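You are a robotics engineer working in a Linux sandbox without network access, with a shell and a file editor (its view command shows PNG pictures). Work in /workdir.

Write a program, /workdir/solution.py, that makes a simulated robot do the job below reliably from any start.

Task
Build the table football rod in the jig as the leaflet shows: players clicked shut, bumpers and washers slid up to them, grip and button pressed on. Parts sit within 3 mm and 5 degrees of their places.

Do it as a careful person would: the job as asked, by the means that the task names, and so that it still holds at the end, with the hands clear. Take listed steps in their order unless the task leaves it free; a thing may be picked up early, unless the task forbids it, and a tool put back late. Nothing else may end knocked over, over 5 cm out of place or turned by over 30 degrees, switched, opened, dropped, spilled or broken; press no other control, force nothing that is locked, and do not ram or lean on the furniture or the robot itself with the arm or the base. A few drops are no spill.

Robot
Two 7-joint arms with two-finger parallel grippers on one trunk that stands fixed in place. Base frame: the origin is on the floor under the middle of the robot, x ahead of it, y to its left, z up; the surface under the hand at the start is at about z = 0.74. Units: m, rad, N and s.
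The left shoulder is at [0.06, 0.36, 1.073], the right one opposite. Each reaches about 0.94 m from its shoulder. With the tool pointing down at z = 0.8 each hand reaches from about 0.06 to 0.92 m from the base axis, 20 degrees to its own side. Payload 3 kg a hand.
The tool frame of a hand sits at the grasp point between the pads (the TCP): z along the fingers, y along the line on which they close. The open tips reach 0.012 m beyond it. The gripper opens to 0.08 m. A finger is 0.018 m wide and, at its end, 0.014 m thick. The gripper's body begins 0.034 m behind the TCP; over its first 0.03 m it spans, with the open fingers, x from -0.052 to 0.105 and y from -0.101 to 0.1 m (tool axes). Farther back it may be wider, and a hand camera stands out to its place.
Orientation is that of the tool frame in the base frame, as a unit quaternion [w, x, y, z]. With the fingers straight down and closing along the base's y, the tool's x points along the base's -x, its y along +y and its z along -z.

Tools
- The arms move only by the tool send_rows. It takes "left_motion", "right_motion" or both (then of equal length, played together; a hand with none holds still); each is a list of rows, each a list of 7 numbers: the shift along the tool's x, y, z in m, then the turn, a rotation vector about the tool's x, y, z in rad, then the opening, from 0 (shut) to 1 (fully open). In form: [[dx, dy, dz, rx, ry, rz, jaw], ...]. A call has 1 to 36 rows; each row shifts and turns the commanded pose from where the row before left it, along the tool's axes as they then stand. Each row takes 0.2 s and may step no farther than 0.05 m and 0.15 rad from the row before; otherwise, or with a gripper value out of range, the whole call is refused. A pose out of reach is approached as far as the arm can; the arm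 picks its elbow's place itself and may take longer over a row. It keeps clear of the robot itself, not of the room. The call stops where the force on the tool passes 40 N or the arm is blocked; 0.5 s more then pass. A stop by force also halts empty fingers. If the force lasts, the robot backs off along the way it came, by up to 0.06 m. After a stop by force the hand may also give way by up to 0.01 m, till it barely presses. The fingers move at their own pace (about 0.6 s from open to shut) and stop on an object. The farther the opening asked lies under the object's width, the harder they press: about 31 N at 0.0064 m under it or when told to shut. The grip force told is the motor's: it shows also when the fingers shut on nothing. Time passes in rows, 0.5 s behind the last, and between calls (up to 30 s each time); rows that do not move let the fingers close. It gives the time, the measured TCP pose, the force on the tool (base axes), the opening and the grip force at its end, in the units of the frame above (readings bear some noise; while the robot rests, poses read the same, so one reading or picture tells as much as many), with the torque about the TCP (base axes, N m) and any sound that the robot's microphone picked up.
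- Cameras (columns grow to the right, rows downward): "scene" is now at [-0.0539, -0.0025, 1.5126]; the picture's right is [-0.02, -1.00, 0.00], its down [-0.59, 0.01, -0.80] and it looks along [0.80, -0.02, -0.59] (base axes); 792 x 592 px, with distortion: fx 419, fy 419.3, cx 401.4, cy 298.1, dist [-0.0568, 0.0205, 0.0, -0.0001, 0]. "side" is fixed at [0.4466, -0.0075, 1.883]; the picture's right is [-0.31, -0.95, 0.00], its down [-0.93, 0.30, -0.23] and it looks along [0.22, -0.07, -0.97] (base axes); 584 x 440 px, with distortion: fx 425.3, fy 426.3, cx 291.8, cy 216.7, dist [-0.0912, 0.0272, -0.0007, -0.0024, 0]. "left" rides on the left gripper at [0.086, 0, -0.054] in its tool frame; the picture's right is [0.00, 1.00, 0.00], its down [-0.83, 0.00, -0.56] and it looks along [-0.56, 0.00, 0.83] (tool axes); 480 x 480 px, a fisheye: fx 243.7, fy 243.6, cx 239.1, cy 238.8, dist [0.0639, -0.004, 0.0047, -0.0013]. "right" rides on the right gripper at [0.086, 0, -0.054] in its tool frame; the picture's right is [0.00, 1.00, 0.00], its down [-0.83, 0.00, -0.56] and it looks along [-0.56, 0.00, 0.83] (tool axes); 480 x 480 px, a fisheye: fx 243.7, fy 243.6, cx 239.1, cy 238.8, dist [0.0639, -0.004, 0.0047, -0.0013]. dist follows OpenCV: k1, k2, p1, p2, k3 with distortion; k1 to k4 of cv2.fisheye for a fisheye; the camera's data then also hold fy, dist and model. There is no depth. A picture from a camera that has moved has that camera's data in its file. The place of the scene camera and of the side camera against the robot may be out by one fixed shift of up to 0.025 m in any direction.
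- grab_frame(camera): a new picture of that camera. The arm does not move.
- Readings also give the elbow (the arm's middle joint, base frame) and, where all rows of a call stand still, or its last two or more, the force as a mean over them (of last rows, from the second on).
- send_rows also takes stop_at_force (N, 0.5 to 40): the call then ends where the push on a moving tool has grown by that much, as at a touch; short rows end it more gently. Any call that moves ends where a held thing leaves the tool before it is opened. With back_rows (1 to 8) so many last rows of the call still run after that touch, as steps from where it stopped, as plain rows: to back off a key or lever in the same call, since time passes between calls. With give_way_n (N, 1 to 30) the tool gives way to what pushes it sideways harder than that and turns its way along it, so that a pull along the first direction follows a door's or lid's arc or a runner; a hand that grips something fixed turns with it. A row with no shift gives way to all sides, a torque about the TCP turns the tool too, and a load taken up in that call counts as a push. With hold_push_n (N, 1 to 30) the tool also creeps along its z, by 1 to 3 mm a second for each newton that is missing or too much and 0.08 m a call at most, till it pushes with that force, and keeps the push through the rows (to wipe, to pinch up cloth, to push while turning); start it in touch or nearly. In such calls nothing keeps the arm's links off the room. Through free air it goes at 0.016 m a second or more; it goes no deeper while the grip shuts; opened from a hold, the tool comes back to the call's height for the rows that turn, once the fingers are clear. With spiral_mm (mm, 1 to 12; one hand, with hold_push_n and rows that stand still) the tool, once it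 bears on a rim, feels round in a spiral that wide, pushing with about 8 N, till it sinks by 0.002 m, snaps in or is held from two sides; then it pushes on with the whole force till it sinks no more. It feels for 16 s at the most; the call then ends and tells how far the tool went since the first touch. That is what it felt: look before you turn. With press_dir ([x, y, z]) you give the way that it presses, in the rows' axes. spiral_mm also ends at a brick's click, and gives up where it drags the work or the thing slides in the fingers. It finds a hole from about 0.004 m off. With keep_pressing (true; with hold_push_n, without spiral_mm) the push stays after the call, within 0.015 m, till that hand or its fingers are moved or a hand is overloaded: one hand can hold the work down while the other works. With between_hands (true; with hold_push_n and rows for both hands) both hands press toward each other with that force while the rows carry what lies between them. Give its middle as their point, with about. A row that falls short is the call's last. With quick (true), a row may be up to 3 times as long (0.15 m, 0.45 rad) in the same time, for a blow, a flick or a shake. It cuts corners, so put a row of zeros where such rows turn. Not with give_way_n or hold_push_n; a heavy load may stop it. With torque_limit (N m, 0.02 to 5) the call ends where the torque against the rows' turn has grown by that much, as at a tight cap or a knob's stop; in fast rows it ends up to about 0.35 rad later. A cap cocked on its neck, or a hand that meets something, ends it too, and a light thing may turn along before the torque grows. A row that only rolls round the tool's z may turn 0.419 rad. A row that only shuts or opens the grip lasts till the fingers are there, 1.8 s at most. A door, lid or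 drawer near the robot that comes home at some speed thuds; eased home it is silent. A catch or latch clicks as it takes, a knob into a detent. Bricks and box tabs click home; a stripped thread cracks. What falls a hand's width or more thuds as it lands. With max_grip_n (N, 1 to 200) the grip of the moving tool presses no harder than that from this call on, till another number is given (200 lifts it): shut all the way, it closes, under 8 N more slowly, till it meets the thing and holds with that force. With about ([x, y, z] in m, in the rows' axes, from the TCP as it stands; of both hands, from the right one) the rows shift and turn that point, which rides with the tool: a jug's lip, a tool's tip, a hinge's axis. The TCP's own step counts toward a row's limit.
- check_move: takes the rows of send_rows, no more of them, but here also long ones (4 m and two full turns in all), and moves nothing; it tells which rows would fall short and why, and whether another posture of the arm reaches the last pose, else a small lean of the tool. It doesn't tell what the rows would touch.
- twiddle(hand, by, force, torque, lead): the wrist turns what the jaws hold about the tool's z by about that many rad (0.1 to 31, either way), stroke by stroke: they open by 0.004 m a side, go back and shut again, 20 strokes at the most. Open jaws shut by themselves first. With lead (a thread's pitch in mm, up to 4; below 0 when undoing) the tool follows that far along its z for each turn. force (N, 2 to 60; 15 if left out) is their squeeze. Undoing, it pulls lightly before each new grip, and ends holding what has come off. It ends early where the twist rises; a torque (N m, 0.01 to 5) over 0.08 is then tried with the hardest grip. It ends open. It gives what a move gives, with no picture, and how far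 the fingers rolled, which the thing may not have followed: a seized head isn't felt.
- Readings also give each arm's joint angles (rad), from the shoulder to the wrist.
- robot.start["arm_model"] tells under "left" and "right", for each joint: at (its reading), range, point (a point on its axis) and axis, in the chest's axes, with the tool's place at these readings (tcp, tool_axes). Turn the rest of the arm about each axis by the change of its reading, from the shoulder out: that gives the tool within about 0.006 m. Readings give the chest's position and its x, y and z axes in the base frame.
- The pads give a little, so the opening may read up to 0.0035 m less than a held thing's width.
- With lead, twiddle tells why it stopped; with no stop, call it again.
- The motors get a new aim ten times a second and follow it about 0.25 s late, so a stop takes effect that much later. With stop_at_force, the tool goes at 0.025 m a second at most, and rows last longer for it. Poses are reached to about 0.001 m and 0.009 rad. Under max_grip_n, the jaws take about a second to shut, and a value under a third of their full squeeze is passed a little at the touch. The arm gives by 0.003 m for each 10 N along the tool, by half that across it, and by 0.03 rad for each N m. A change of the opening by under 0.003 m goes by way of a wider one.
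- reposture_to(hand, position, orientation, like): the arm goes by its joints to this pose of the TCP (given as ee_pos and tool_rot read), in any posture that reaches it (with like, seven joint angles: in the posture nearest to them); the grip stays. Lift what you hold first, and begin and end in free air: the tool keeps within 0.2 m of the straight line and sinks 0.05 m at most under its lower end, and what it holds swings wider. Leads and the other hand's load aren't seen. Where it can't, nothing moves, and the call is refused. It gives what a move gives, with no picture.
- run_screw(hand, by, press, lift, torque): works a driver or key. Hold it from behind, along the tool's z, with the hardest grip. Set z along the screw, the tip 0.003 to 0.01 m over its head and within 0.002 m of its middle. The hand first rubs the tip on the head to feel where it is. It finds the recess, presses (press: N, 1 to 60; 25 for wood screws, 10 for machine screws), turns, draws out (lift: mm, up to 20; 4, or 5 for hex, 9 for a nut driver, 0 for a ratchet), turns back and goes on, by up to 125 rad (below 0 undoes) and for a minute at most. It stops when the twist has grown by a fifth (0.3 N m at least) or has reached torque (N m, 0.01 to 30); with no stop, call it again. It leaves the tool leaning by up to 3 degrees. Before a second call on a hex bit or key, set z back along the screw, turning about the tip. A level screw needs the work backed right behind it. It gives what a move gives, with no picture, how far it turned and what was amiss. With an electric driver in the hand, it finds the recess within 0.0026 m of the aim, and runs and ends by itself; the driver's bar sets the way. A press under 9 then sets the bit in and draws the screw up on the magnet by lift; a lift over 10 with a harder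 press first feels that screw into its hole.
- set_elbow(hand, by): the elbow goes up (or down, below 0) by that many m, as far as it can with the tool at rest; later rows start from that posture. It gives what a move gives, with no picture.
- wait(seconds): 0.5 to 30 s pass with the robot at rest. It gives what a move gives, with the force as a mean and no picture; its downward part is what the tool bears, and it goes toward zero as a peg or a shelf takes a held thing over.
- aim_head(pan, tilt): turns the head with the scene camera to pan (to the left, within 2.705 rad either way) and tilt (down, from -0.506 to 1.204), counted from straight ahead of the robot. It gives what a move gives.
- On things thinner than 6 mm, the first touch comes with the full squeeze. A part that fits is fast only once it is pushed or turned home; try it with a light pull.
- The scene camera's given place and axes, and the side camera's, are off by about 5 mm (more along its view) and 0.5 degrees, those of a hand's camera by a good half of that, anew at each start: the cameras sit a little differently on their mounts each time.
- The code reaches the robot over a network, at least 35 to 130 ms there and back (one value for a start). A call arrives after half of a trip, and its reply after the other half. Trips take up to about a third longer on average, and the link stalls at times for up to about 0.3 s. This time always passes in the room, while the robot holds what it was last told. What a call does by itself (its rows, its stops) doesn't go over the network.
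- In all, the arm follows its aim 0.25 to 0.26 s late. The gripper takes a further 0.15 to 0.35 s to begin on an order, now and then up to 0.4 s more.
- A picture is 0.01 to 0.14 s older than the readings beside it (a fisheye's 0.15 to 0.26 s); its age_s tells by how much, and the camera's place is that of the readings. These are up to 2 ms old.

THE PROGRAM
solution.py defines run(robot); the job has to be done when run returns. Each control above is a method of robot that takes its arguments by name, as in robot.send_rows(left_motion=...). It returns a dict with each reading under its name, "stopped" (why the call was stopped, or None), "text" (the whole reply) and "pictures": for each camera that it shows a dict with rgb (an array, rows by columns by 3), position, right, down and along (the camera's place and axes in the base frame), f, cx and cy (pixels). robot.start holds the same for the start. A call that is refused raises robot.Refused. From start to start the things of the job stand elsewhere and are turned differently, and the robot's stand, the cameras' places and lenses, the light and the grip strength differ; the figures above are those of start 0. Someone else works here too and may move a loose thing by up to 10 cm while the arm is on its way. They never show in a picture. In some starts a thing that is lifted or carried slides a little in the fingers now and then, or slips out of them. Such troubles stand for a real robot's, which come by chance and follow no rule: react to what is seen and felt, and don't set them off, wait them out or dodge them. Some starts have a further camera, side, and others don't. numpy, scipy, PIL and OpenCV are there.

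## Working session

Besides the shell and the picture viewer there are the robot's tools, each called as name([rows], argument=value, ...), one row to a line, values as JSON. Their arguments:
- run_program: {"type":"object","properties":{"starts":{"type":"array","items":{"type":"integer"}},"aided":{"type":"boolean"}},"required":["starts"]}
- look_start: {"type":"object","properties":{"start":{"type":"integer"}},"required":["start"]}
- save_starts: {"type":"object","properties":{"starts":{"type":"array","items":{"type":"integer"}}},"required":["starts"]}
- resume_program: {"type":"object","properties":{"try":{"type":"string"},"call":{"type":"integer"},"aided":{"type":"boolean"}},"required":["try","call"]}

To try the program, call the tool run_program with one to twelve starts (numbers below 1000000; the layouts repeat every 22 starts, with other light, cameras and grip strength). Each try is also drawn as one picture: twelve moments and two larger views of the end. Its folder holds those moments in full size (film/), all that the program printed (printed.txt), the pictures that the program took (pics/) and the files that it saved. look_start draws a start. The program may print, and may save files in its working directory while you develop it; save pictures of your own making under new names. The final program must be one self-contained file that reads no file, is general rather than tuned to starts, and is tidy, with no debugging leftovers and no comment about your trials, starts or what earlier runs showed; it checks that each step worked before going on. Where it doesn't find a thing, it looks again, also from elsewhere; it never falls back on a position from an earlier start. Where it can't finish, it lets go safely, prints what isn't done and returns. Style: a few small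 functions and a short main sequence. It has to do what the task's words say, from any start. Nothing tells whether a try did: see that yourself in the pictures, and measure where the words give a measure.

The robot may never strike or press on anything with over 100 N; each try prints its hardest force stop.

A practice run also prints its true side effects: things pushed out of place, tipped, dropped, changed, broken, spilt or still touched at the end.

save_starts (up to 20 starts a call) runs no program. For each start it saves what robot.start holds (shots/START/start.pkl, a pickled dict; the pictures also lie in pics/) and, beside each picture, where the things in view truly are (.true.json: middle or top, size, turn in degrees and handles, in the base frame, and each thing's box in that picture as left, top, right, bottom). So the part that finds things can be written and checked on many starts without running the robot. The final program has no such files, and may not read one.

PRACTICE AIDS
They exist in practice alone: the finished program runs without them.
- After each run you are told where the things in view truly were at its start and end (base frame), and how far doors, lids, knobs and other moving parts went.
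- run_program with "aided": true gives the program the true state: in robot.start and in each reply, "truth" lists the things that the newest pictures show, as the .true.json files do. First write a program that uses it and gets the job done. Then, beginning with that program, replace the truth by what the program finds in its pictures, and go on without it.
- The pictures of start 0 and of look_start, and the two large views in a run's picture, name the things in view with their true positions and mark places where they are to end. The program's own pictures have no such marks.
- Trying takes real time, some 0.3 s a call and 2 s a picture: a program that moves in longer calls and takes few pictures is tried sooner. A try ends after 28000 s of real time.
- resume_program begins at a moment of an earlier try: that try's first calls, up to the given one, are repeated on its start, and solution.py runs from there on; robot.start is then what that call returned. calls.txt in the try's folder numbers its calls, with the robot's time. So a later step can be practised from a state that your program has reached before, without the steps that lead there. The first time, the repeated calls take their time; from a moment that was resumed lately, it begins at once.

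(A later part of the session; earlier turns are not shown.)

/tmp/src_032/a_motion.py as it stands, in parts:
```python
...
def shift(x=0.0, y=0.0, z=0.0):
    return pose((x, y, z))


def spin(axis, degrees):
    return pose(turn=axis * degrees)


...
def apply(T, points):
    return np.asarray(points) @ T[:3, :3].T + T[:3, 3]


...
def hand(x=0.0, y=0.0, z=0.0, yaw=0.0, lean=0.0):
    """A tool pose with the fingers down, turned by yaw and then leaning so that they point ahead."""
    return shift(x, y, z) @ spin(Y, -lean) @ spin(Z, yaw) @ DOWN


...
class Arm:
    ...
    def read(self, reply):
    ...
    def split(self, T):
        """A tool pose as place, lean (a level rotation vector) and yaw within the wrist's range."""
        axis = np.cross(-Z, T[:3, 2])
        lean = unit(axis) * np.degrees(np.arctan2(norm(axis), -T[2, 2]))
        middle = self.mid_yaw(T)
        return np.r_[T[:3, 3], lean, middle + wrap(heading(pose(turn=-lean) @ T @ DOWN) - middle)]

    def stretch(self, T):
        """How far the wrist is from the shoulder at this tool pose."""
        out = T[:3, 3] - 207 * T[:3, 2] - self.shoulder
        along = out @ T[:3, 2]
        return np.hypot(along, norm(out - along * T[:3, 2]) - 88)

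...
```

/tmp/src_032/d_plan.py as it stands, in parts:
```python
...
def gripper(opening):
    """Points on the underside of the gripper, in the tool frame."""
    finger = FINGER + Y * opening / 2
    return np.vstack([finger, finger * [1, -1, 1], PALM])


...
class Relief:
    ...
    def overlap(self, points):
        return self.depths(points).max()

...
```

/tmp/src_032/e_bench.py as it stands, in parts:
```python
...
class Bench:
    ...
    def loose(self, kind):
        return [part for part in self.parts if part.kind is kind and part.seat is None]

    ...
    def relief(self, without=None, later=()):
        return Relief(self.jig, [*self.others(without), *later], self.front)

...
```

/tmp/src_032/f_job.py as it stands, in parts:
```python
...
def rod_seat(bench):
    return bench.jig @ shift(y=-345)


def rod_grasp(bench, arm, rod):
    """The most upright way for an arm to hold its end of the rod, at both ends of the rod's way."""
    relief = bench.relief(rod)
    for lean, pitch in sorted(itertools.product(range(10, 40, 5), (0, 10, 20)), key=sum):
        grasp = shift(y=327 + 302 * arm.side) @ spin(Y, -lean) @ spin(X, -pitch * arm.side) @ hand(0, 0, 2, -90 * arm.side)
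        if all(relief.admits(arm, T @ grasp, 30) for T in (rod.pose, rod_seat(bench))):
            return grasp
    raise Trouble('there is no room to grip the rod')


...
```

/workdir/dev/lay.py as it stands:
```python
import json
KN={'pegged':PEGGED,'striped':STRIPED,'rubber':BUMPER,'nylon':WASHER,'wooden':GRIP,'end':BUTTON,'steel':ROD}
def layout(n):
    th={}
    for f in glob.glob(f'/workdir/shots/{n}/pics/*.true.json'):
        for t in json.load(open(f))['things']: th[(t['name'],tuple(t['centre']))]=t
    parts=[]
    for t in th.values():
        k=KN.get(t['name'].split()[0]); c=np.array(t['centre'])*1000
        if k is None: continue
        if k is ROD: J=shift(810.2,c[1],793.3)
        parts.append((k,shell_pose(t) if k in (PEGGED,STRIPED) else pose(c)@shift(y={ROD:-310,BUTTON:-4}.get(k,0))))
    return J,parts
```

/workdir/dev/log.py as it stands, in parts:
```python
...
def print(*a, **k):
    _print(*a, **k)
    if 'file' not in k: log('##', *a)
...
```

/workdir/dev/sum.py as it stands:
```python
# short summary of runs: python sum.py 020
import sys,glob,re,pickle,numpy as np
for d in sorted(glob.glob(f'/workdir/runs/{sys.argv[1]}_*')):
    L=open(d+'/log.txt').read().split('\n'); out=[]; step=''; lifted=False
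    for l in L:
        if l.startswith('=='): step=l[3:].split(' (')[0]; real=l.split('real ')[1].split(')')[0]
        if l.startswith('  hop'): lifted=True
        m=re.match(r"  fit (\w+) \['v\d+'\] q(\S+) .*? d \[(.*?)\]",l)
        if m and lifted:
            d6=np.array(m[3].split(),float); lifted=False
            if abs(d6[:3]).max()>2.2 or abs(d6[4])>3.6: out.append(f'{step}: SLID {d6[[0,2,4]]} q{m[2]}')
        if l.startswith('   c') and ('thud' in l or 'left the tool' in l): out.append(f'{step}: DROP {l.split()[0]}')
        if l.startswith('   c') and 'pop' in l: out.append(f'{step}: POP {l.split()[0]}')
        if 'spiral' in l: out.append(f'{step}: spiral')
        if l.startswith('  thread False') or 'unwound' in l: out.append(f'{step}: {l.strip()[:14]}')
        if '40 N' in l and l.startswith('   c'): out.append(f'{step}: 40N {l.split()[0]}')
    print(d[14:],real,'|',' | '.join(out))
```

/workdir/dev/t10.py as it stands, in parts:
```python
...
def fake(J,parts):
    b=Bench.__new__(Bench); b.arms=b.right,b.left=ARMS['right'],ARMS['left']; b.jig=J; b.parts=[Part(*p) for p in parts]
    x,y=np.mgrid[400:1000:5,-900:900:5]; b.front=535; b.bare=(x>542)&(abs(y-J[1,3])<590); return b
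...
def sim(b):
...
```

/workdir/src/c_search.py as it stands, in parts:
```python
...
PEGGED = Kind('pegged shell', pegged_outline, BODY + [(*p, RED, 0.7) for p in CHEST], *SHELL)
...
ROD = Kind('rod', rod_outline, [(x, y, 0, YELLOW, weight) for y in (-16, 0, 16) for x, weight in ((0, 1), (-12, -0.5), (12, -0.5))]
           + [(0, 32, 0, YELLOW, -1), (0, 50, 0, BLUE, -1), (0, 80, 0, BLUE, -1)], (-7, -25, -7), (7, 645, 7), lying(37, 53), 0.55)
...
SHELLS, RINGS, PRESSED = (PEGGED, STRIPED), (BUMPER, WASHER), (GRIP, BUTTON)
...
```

```bash
cd /workdir; cat /tmp/after.txt | cut -c1-120; cut -c1-110 /tmp/t26.txt | head -16 | awk '{bad=0; for(i=3;i<=NF;i++){v=$i; gsub(/[a-z]/,"",v); if(v+0>3) bad=1}; if(bad||$2!=13) print}'; python dev/sum.py 033 | cut -c1-250
```

```text
028_start1:0:56:8 bumper 13 20s 
028_start1:1:86:4 grip 13 4s but4
028_start1:2:100:8 button 13 3s 
028_start14:0:62:8 bumper 13 19s bum4
028_start17:0:78:8 washer 13 13s 
028_start17:1:100:4 grip 13 3s 
028_start17:3:124:4 button 12 2s 
028_start19:0:66:8 washer 13 15s 
028_start19:1:93:4 grip 12 4s 
028_start9:0:62:8 bumper 13 35s 
029_start0:0:16:8 pegged 13 75s 
029_start2:0:18:8 pegged 13 65s 
029_start2:1:54:4 striped 13 18s was6
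029_start2:2:60:8 striped 13 178s 
029_start2:4:79:8 rod 13 182s rod19
029_start3:0:21:8 pegged 13 103s 
029_start4:0:21:8 pegged 12 125s 
029_start4:2:62:4 rod 13 24s 
029_start4:3:81:4 striped 12 35s str5
029_start5:0:16:8 pegged 13 65s rod4
029_start5:1:30:8 pegged 13 63s 
029_start7:0:16:8 pegged 12 59s 
029_start7:2:60:4 rod 13 14s 
029_start7:3:80:8 striped 13 36s 
029_start7:4:90:4 striped 13 12s 
030_start10:0:24:8 pegged 13 69s 
030_start10:1:37:4 pegged 13 22s 
030_start11:1:34:8 pegged 13 66s 
030_start11:2:44:4 pegged 13 20s 
030_start11:3:89:8 striped 13 40s 
030_start11:5:110:8 striped 12 47s 
030_start13:0:26:8 pegged 13 49s 
030_start13:1:36:4 pegged 12 26s 
030_start13:2:52:8 striped 13 43s 
030_start3:0:21:8 pegged 13 53s 
030_start3:1:31:4 pegged 12 28s peg4 was5
030_start3:2:58:4 striped 13 12s 
030_start3:3:68:8 striped 13 37s 
030_start5:0:16:8 pegged 13 72s 
030_start5:1:26:4 pegged 13 17s 
030_start5:5:74:4 striped 13 13s 
025_start35 13 pe2 pe1 pe1 st1 st1 st1 ro2 gr3 bu1 bu1 wa2 wa5 bu1
025_start37 13 pe1 pe2 pe1 st2 st2 st2 ro2 gr2 bu1 bu1 wa2 wa5 bu2
025_start40 13 pe1 pe1 pe1 st1 st2 st1 ro2 gr2 bu0 bu0 wa6 wa0 bu1
025_start42 13 pe1 pe1 pe1 st1 st1 st1 ro1 gr2 bu1 bu0 wa1 wa6 bu1
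027_start14 13 pe0 pe1 pe1 st0 st1 st0 ro2 gr2 bu1 bu1 wa1 wa5 bu1
033_start112 1355s | room for the rod: SLID [-3.  -1.2  0.3] q1.00
033_start113 1211s | 
033_start114 1251s | 
033_start115 1195s | 
033_start116 1156s | left striped shell: spiral
033_start117 1258s | 
033_start118 1244s | room for the rod: SLID [ 4.5 -1.2 -0.1] q1.00
033_start119 1256s | 
033_start120 1187s | right pegged shell: SLID [ 0.2 -0.7 -6.9] q0.82
033_start121 1286s | room for the rod: SLID [ 0.5 -0.5  0.8] q0.96
033_start131 1175s | right striped shell: SLID [-0.9 -0.9 -0.4] q1.00
033_start132 1274s | left bumper: SLID [-0.2 -7.5 -0. ] q0.81
```

View /workdir/runs/033_start132/film.png

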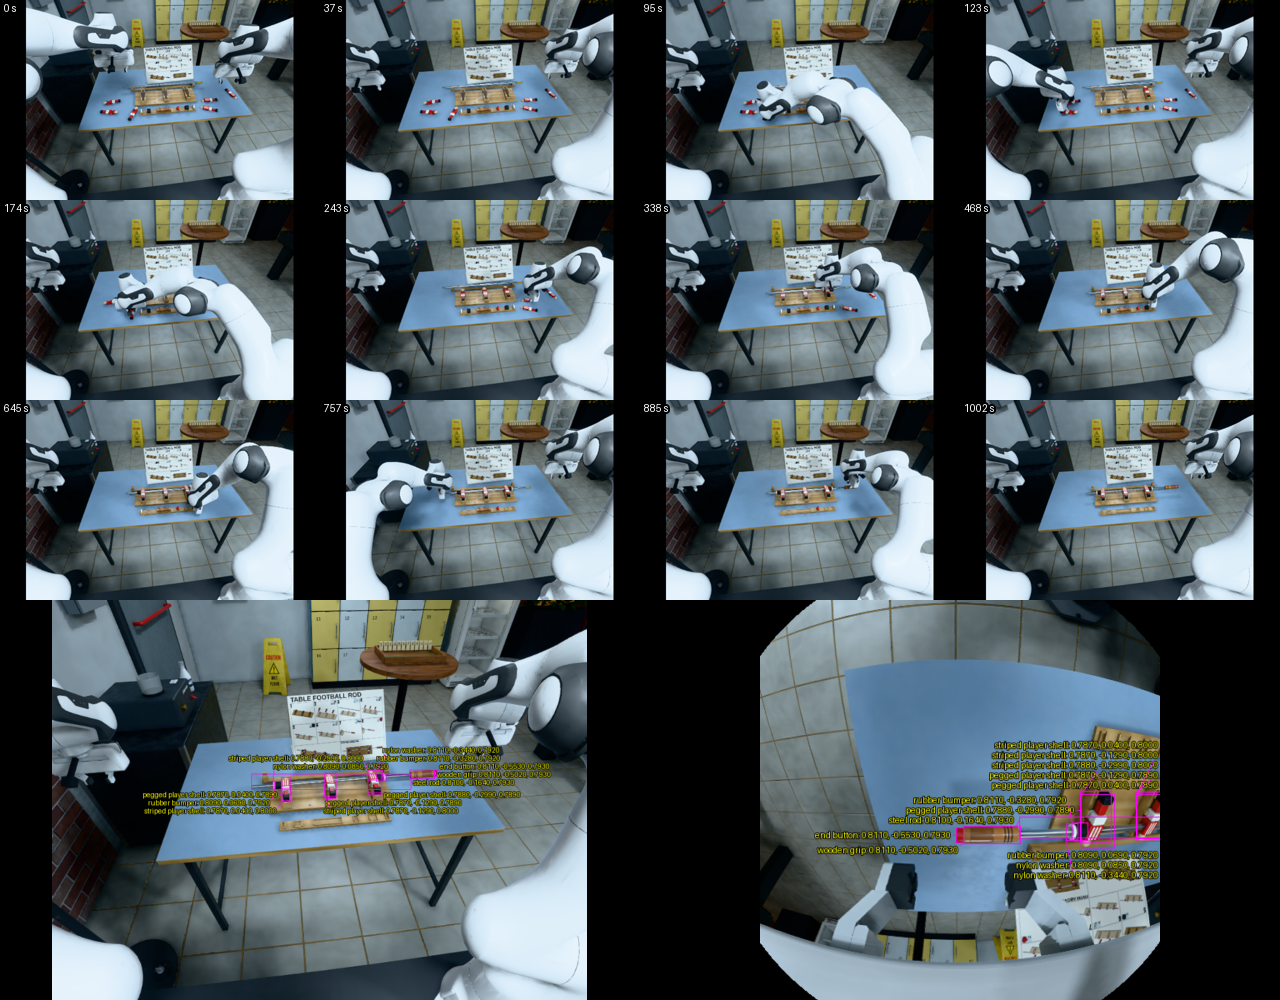

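```bash
cd /workdir && cat src/[a-z]_*.py > /tmp/final.py && python - <<'E'
import ast,re,collections
s=open('/tmp/final.py').read(); t=ast.parse(s)
L=s.split('\n'); print(len(L),'lines; >130:',sum(len(l)>130 for l in L),'>140:',sum(len(l)>140 for l in L),'>120',sum(len(l)>120 for l in L))
used=collections.Counter([n.id for n in ast.walk(t) if isinstance(n,ast.Name) and isinstance(n.ctx,ast.Load)]+[n.attr for n in ast.walk(t) if isinstance(n,ast.Attribute) and isinstance(n.ctx,ast.Load)])
defs=[n.name for n in ast.walk(t) if isinstance(n,(ast.FunctionDef,ast.ClassDef))]+[n.id for n in ast.walk(t) if isinstance(n,ast.Name) and isinstance(n.ctx,ast.Store)]+[n.attr for n in ast.walk(t) if isinstance(n,ast.Attribute) and isinstance(n.ctx,ast.Store)]
print('unused',sorted({d for d in defs if not used[d]}))
F=[n for n in ast.walk(t) if isinstance(n,ast.FunctionDef)]; print(len(F),'functions; longest',sorted([(n.end_lineno-n.lineno+1,n.name) for n in F])[-6:])
for f in F:
    names={n.id for n in ast.walk(f) if isinstance(n,ast.Name) and isinstance(n.ctx,ast.Load)}
    un=[a.arg for a in f.args.args if a.arg not in names and a.arg!='self']+[n.id for n in ast.walk(f) if isinstance(n,ast.Name) and isinstance(n.ctx,ast.Store) and n.id not in names and n.id!='_']
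    if un: print(f.name,un)
print('no doc',[f.name for f in F if not ast.get_docstring(f) and f.end_lineno-f.lineno>2])
E
sed -n 26,40p dev/t10.py | cut -c1-200
cat > /tmp/v.py <<'E'
exec(open('/workdir/dev/t10.py').read().split("if __name__")[0])
from multiprocessing import Pool
def one(a):
    n,y0,x0=a; J,parts=layout(n); D=shift(x0-J[0,3],y0-J[1,3]); b=fake(D@J,[(k,D@T) for k,T in parts])
    try: return f'{a} '+' | '.join(sim(b))
    except Trouble as e: return f'{a} FAIL {e} mounted {sum(p.seat is not None for p in b.parts)}'
with Pool(2) as P: print(*P.map(one,[(3,y,810.2) for y in (-280,-230,-30,20,120,170)]+[(3,-130,790),(3,-130,830)],1),sep='\n')
E
OMP_NUM_THREADS=1 python /tmp/v.py | sed 's/>[-0-9,]*//g' | cut -c1-220
```

```text
1325 lines; >130: 26 >140: 4 >120 62
unused ['_', '__init__', 'on_level', 'run']
143 functions; longest [(19, 'shell_outline'), (20, 'play'), (20, 'seat_rod'), (20, 'seat_round'), (27, 'fit'), (29, 'advance')]
no doc ['run', '__init__', 'read', '__init__', '__init__', '__init__', 'park', 'glide']
    return '|'.join(out)
if __name__=='__main__':
  for n in map(int,sys.argv[1:]):
    t=time.time()
    rng=np.random.default_rng(n); J,parts=layout(n%22)
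    parts=[(k,moved(T,rng.uniform(-1.5,1.5,3)*[1,1,k not in SHELLS],rng.uniform(-2,2)*Z*(k is not ROD))) for k,T in parts]
    try: print(n,sim(fake(J,parts)),round(time.time()-t))
    except Trouble as e: print(n,e)
(3, -280, 810.2) FAIL there is no room to grip the rod mounted 3
(3, -230, 810.2) FAIL there is no room to grip the rod mounted 3
(3, -30, 810.2) R | 8 | | | L | 5 | | | L | 2 | | | s | t | : | r | 8 |  | 7 | 6 | 5 | , | - | 4 | 4 | 0 | , | 9 | 0 | | | r | o | d | [ | 2 | 0 | , |   | 2 | 0 | ] | | | R | 0 | | | R | 2 | | | r | 9 |  | 5 | 7 | 5 | , 
(3, 20, 810.2) l | 5 |  | 5 | 7 | 5 | , | 2 | 0 | 0 | , | 9 | 0 |   | R | 0 | | | L | 3 | | | L | 2 | | | s | t | : | r | 8 |  | 7 | 4 | 5 | , | - | 3 | 2 | 0 | , | 0 | | | r | o | d | [ | 2 | 0 | , |   | 2 | 0 | ] | | |
(3, 120, 810.2) L | 6 | | | L | 1 | | | L | 2 | | | s | t | : | r | 9 |  | 5 | 7 | 5 | , | 0 | , | - | 9 | 0 | | | s | t | : | r | 1 | 0 |  | 5 | 7 | 5 | , | 2 | 4 | 0 | , | 9 | 0 | | | r | o | d | [ | 2 | 9 | , |   | 2 
(3, 170, 810.2) L | 4 | | | L | 0 | | | L | 2 | | | s | t | : | r | 1 | 0 |  | 5 | 7 | 5 | , | 8 | 0 | , | 9 | 0 | | | s | t | : | r | 8 |  | 6 | 4 | 5 | , | - | 2 | 0 | 0 | , | 0 | | | r | o | d | [ | 3 | 5 | , |   | 2 
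(3, -130, 790) R | 2 | | | l | 7 |  | 6 | 0 | 5 | , | 1 | 2 | 0 | , | - | 1 | 3 | 5 |   | R | 0 | | | L | 1 | | | s | t | : | r | 5 |  | 7 | 3 | 5 | , | - | 5 | 2 | 0 | , | 9 | 0 | | | r | o | d | [ | 1 | 0 | , |   | 1 |
(3, -130, 830) R | 2 | | | l | 8 |  | 6 | 7 | 5 | , | 1 | 6 | 0 | , | 4 | 5 |   | R | 2 | | | l | 8 |  | 7 | 9 | 5 | , | 1 | 6 | 0 | , | 0 |   | L | 4 | | | s | t | : | r | 9 |  | 7 | 6 | 5 | , | - | 4 | 4 | 0 | , | 4 | 
```

```bash
cd /workdir && sed -i 's/itertools.product(range(10, 40, 5), (0, 10, 20))/itertools.product(range(10, 60, 5), (0, 10, 20, 30))/' src/f_job.py && sed -i "s/' | '.join(sim(b))/sim(b)/; s/(-280,-230,-30,20,120,170)\]+\[(3,-130,790),(3,-130,830)\]/(-280,-230,-180,-130,170)]/" /tmp/v.py && OMP_NUM_THREADS=1 python /tmp/v.py | sed 's/>[-0-9,]*//g' | cut -c1-220; awk 'length>130 {print FILENAME":"FNR": "length}' src/*.py | tr '\n' ' '
```

```text
(3, -280, 810.2) FAIL there is no room to grip the rod mounted 3
(3, -230, 810.2) FAIL there is no room to grip the rod mounted 3
(3, -180, 810.2) R2|l7 R0|L4|st:r5|rod[20, 29]|R0|R0|R3|R0 fr|L6 fl|R0 fr|L2 fl|R0 fr|R1 fr
(3, -130, 810.2) R2|l7 R1|L3|st:r5|rod[20, 25]|R0|R0|R5|R0 fr|L2 fl|R0 fr|L2 fl|R0 fr|R0 fr
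(3, 170, 810.2) L4|L0|L2|st:r10|st:r8|rod[35, 20]|R3|L2|L3|R5 fr|L0 fl|R2 fr|L0 fl|R3 fr|R0 fr
src/a_motion.py:145: 135 src/a_motion.py:196: 134 src/a_motion.py:207: 132 src/b_vision.py:26: 138 src/b_vision.py:214: 135 src/c_search.py:16: 133 src/c_search.py:32: 140 src/c_search.py:37: 137 src/c_search.py:38: 138 src/c_search.py:43: 131 src/c_search.py:44: 131 src/c_search.py:46: 131 src/d_plan.py:4: 144 src/d_plan.py:15: 131 src/d_plan.py:70: 137 src/d_plan.py:95: 141 src/d_plan.py:96: 139 src/d_plan.py:97: 145 src/e_bench.py:3: 142 src/e_bench.py:77: 137 src/e_bench.py:78: 139 src/e_bench.py:98: 140 src/e_bench.py:132: 139 src/f_job.py:26: 138 src/f_job.py:246: 133 src/f_job.py:336: 133 
```

```bash
cd /workdir && cat > /tmp/w.py <<'E'
exec(open('/workdir/dev/t10.py').read().split("if __name__")[0])
J,parts=layout(3); D=shift(0,-230-J[1,3]); b=fake(D@J,[(k,D@T) for k,T in parts if k not in SHELLS]+[(PEGGED,D@J@shift(0,y,-6.5)) for y in (-170,0,170)])
rod=b.loose(ROD)[0]; rel=b.relief(rod)
for arm in b.arms:
  for lean in 20,30,35,40,45,50:
    row=[]
    for pitch in 0,10,20,30:
        g=shift(y=327+302*arm.side)@spin(Y,-lean)@spin(X,-pitch*arm.side)@hand(0,0,2,-90*arm.side)
        row.append(' '.join(f'{rel.overlap(apply(T@g,gripper(30))):.0f}/{arm.stretch(T@g):.0f}' for T in (rod.pose,rod_seat(b))))
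    print(arm.name,lean,' | '.join(row))
E
OMP_NUM_THREADS=1 python /tmp/w.py
```

```text
right 20 -17/718 -34/632 | -16/725 -32/641 | -14/735 -31/654 | -10/750 -26/670
right 30 -14/698 -30/612 | -12/704 -28/620 | -7/714 -24/633 | -2/729 -18/650
right 35 -7/691 -23/605 | -3/696 -19/612 | 1/706 -15/624 | 6/721 -10/641
right 40 2/686 -14/600 | 6/690 -11/606 | 10/699 -7/617 | 14/713 -2/634
right 45 11/683 -6/597 | 14/686 -2/602 | 18/694 1/612 | 22/708 6/628
right 50 19/682 3/596 | 22/683 6/599 | 25/690 9/608 | 29/703 13/624
left 20 -17/747 -34/670 | -16/740 -32/661 | -15/737 -31/655 | -10/736 -26/653
left 30 -14/728 -30/651 | -12/722 -28/643 | -7/720 -24/640 | -2/721 -18/639
left 35 -7/720 -23/643 | -3/716 -19/637 | 1/714 -15/635 | 6/716 -10/635
left 40 2/715 -14/638 | 6/711 -11/633 | 10/711 -7/631 | 14/712 -2/632
left 45 11/711 -6/634 | 14/709 -2/631 | 18/709 1/630 | 22/709 6/630
left 50 19/709 3/632 | 22/709 6/630 | 25/709 9/631 | 29/709 13/631
```

```bash
cd /workdir && cp /tmp/src_032/f_job.py src/f_job.py && awk 'length>120 {print FILENAME":"FNR":"$0}' src/*.py | sed 's/^src\///'
```

```text
a_motion.py:119:                                              orientation=self.reply[self.name + '_tool_rot'], like=self.robot.start[joints]))
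a_motion.py:145:        return np.interp(self.stretch(T), [680, 704, 714], [0, 1.6, 8]) + 10 * sum(close(T, missed, 150, 25) for missed in self.missed)
a_motion.py:151:    rows = max(max(norm(b[:3] - a[:3]) / step, (norm(b[3:6] - a[3:6]) + abs(b[6] - a[6])) / 8) for a, b in ends.values())
a_motion.py:164:                rows.append([*(step[:3, 3] / 1000).tolist(), *np.radians(turn_of(step)).tolist(), min(arm.opening / 80, 1.0)])
a_motion.py:196:    return {arm: moved(arm.aim, gain * (goal - arm.pose)[:3, 3], gain * turn_of(goal @ inv(arm.pose))) for arm, goal in goals.items()}
a_motion.py:207:    """Comes to the goals along a straight way, correcting the aims at every stride. Returns whether the tools bore on something."""
b_vision.py:25:    return np.clip([(redder - 0.2) / 0.2, 1 - lit, np.minimum((0.1 - np.hypot(redder + 0.02, greener)) / 0.04, lit - 0.7),
b_vision.py:26:                    np.minimum((0.09 - abs(redder - 0.18)) / 0.04, greener / 0.1), np.minimum(greener / 0.1 - 2.5, (0.2 - redder) / 0.05),
b_vision.py:33:    return rgb * np.float32([0.74, 1, 1.265] / np.median(table / table[:, 1:2].clip(1), 0)) if len(table) > 10000 else rgb
b_vision.py:72:        clear = (norm(seen) < 450) & (unit(seen)[..., 2] > 0.47) & (abs(self.project(seen) - self.rgb.shape[0] / 2) < 232).all(-1)
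b_vision.py:111:    slack tells how far the guess may be off along and about the axes. The camera mounts of the arms to calibrate move too.
b_vision.py:120:                slope = ((view.project(points[:, None] + 0.01 * np.eye(3)) - pixels[:, None]) * normals[:, None]).sum(2) * 100
b_vision.py:141:    return np.c_[points, np.broadcast_to(along, points.shape), np.broadcast_to(out, points.shape), [colour] * len(points)]
b_vision.py:193:        section = [(0, joint), (0, thick - 2.5), (0.75, thick - 0.75), (2.5, thick)] if seen[2] > 0 or not joint else [(0, 0)]
b_vision.py:202:        for span, half, thick, colour in (((-84, -72), 11, 12.6, DARK), ((-67, -47), 9, 8.7, RED), ((-42, -26), 14, 12.6, WHITE),
b_vision.py:214:    stripes = [line((-19, y + 2.2 * side, 6.4), (11, y + 2.2 * side, 6.4), side * Y, WHITE, 6) for y in (-8, 0, 8) for side in (-1, 1)]
b_vision.py:215:    ends = [line((x, y - 1, 6.4), (x, y + 1, 6.4), out * X, WHITE) for y in (-8, 0, 8) for x, out in ((-21.1, -1), (13.4, 1))]
b_vision.py:229:    bore = [edge(RAYS * 7.6 + Y * y, np.cross(RAYS, Y), -RAYS, ANY)[RAYS @ eye * eye[1] * y > (eye[0] ** 2 + eye[2] ** 2) / 2]
b_vision.py:247:    return np.vstack([flanks(eye, -19, 19, 6.8, YELLOW), band(eye, -20.25, 6.8, -1, YELLOW), band(eye, 20.25, 6.8, 1, YELLOW)])
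c_search.py:7:        self.name, self.outline, self.marks, self.stances, self.least = name, outline, np.array(marks, float), stances, least
c_search.py:16:        return self.score(view.shades_at(apply(T, self.marks[None, :, :3]))[self.marks[:, 3].astype(int), 0, range(len(self.marks))])
c_search.py:32:BODY = [(-78, 0, 6, DARK, 2), (-62, 0, 3, RED, 1), (-50, 0, 3, RED, 1), (-34, -8, 6, WHITE, 1), (-34, 8, 6, WHITE, 1), (29, 0, 5, DARK, -1)]
c_search.py:37:BUMPER = Kind('bumper', bumper_outline, ring_marks(DARK, 11, -7, 7), (-15, -12, -15), (15, 12, 15), lying(22.5, 15) + flat(12, 24), 0.55)
c_search.py:38:WASHER = Kind('washer', washer_outline, ring_marks(WHITE, 13, 0), (-15, -3.5, -15), (15, 3.5, 15), lying(22.5, 15) + flat(3.5, 15.5), 0.5)
c_search.py:43:ROD = Kind('rod', rod_outline, [(x, y, 0, YELLOW, weight) for y in (-16, 0, 16) for x, weight in ((0, 1), (-12, -0.5), (12, -0.5))]
c_search.py:44:           + [(0, 32, 0, YELLOW, -1), (0, 50, 0, BLUE, -1), (0, 80, 0, BLUE, -1)], (-7, -25, -7), (7, 645, 7), lying(37, 53), 0.55)
c_search.py:46:                                ((-70, 0, 1), (-10, -9, 1), (-10, 9, 1), (29, 0, 1), (-60, -14, -1), (-60, 14, -1), (-85, 0, -1))],
c_search.py:64:    """Which points of a level grid lie, as the camera sees them, over the table, within reach and clear of the known parts."""
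c_search.py:84:    scores = np.array([kind.score(np.roll(seen[int(c)], -s, (0, 1)) for c, s in zip(kind.marks[:, 3], step)) for step in steps])
d_plan.py:3:FIXTURES = [((-100, -235, -53), (52, 235, -41)), ((-189, -200, -53), (-151, 200, -45)), ((82, -272, -53), (108, 272, -41)),
d_plan.py:4:            *(((82, y - 10, -53), (108, y + 10, -14)) for y in (-256, 256)), *(((-92, y - 19, -53), (41, y + 19, -13)) for y in (-170, 0, 170))]
d_plan.py:15:FINGER = np.vstack([patch((-9.5, 9.5), ys, zs) for ys, zs in (((0, 14), (12, 12)), ((14, 21), (12, -12)), ((21, 31), (-12, -28)))])
d_plan.py:33:    """The height of the table from its front edge on, the fixtures and some parts (kind, pose), with a margin round each."""
d_plan.py:69:    """Grasps with the fingertips at a pose, closing along its y. Only those that cost nothing extra can seat the part."""
d_plan.py:70:    return [Grasp(cost + abs(tilt) / 10 + yaw / 180 + (16 - room) / 4, tips @ hand(0, 0, abs(tilt) / 6, yaw, tilt) @ shift(z=-12), width,
d_plan.py:82:    return [Grasp(2 * (yaw < 0) + abs(pitch) / 5, shift(y=along) @ spin(X, pitch) @ hand(0, 0, above, yaw), width, 46, True)
d_plan.py:95:          BUMPER: round_grasps(0, 5.3, 30) + stray_grasps(30, [0], -1, 24), WASHER: round_grasps(0, 5.3, 30) + stray_grasps(30, [0], 2.3, 7),
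d_plan.py:96:          GRIP: round_grasps(15, 5.8, 29) + stray_grasps(29, [0, -33, 33]), BUTTON: round_grasps(-6.5, 7.5, 26) + stray_grasps(26, [0], 4)}
d_plan.py:97:PRESSES = [Grasp(lean / 10, hand(-10, 0, 6.5 + lean / 6, yaw, lean) @ shift(z=-12), 0, 0, False) for lean in (0, 12, 24) for yaw in (0, 90, -90)]
d_plan.py:109:    """The hops, cheapest first, of those ways (arm, grasp) that have room all along a part's path. Round parts may be rolled."""
d_plan.py:116:            if all(cost < hop.cost for hop in hops) and all(relief.admits(arm, T @ grasp.tool, grasp.opening) for T in poses):
d_plan.py:141:    best, (ways_in, ways_out) = None, ([(arm, hop.grasp) for arm in bench.arms for hop in [h for h in hops if h.arm is arm][:4]]
d_plan.py:161:        if (depths[depths < HEADROOM] < 3).all() and not relief.covers(kind, path[-1]) and bench.is_bare(apply(path[-1], body)):
d_plan.py:162:            if any(hop.cost < 2 for hop in holds(relief, itertools.product(bench.arms, GRASPS[kind][:10]), kind, path[-1:])):
d_plan.py:183:    hop = takes and puts and relay(bench, then, kind, takes, puts) or kind in SHELLS and drag(bench, now, kind, part.pose)
e_bench.py:3:LOOKOUTS = [[(700, 170, 1000, 0), (700, 500, 1000, 0)], [(750, 100, 950, -150), (740, 420, 950, -150), (620, 40, 930, 0), (620, 330, 930, 0)]]
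e_bench.py:45:        """A measured pose, made exact where the part plainly lies in a stance. Tray and rack hold their parts along the jig."""
e_bench.py:77:                points = np.vstack([gripper(arm.width), apply(arm.held, underside(arm.load.kind)) if arm.load else gripper(arm.opening)])
e_bench.py:78:                rise = max(rise, self.relief().overlap(np.vstack([apply(T, points) for T in [arm.aim] + path])) + (15 if arm.load else 35))
e_bench.py:79:        detour = [{arm: raised(arm.aim, rise) for arm in goals}, {arm: raised(goal, rise) for arm, goal in goals.items()}]
e_bench.py:98:            self.jig, share = fit(jig_outline, views, self.jig, [10, 10, 10, 0.02, 0.02, 2], (12, 9, 6, 4, 3, 2, 2, 2), calibrate=self.arms)
e_bench.py:132:        T, share = refit(kind, views, part.pose, [1, 5, 0.3, 0.3, 0.3, 1] if on_rod else [5, 5, 4, tilt, tilt, 0.05 if kind is ROD else 6])
e_bench.py:133:        if share < least or fit(kind.outline, views[-1:], T, [0.1] * 6, (2,))[1] < 0.75 * least or mistaken(kind, views, T):
f_job.py:26:    play(leg({arm: arm.aim}, {arm: moved(arm.aim, (hop.end - hop.start)[:3, 3])}, 6), hold_push_n=4, press_dir=(-arm.aim[2, :3]).tolist())
f_job.py:93:    """The loose parts of a kind that can be handled, the easiest first, each with whether one hop brings it to the seat."""
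f_job.py:167:        play({arm: [arm.aim] * 3}, hold_push_n=10 if kind is STRIPED else 4, spiral_mm=3, press_dir=(-arm.aim[2, :3]).tolist())
f_job.py:186:    part.snapped = creep({arm: raised(seat @ press.tool, -8)}, -16 * Z, 12, 8, 2) and (arm.pose - seat @ press.tool)[2, 3] < 2
f_job.py:217:        grasp = shift(y=327 + 302 * arm.side) @ spin(Y, -lean) @ spin(X, -pitch * arm.side) @ hand(0, 0, 2, -90 * arm.side)
f_job.py:246:    """Feels for the rod's end with the load, and slides it on until it snaps or is so far past the entry. Returns whether it did."""
f_job.py:258:    """Fetches a round part and puts it onto the rod: a ring only just over the end, the grip and the button all the way."""
f_job.py:297:    if not (creep({arm: near}, (near - start @ grasp.tool)[:3, 3], 8, 20, 4) or creep({arm: goal}, (8 + beyond) * way, 8)):
f_job.py:336:            ('grip', seat_round, GRIP, bench.jig @ shift(y=-373), 53), ('button', seat_round, BUTTON, bench.jig @ shift(y=-427), 16),
```

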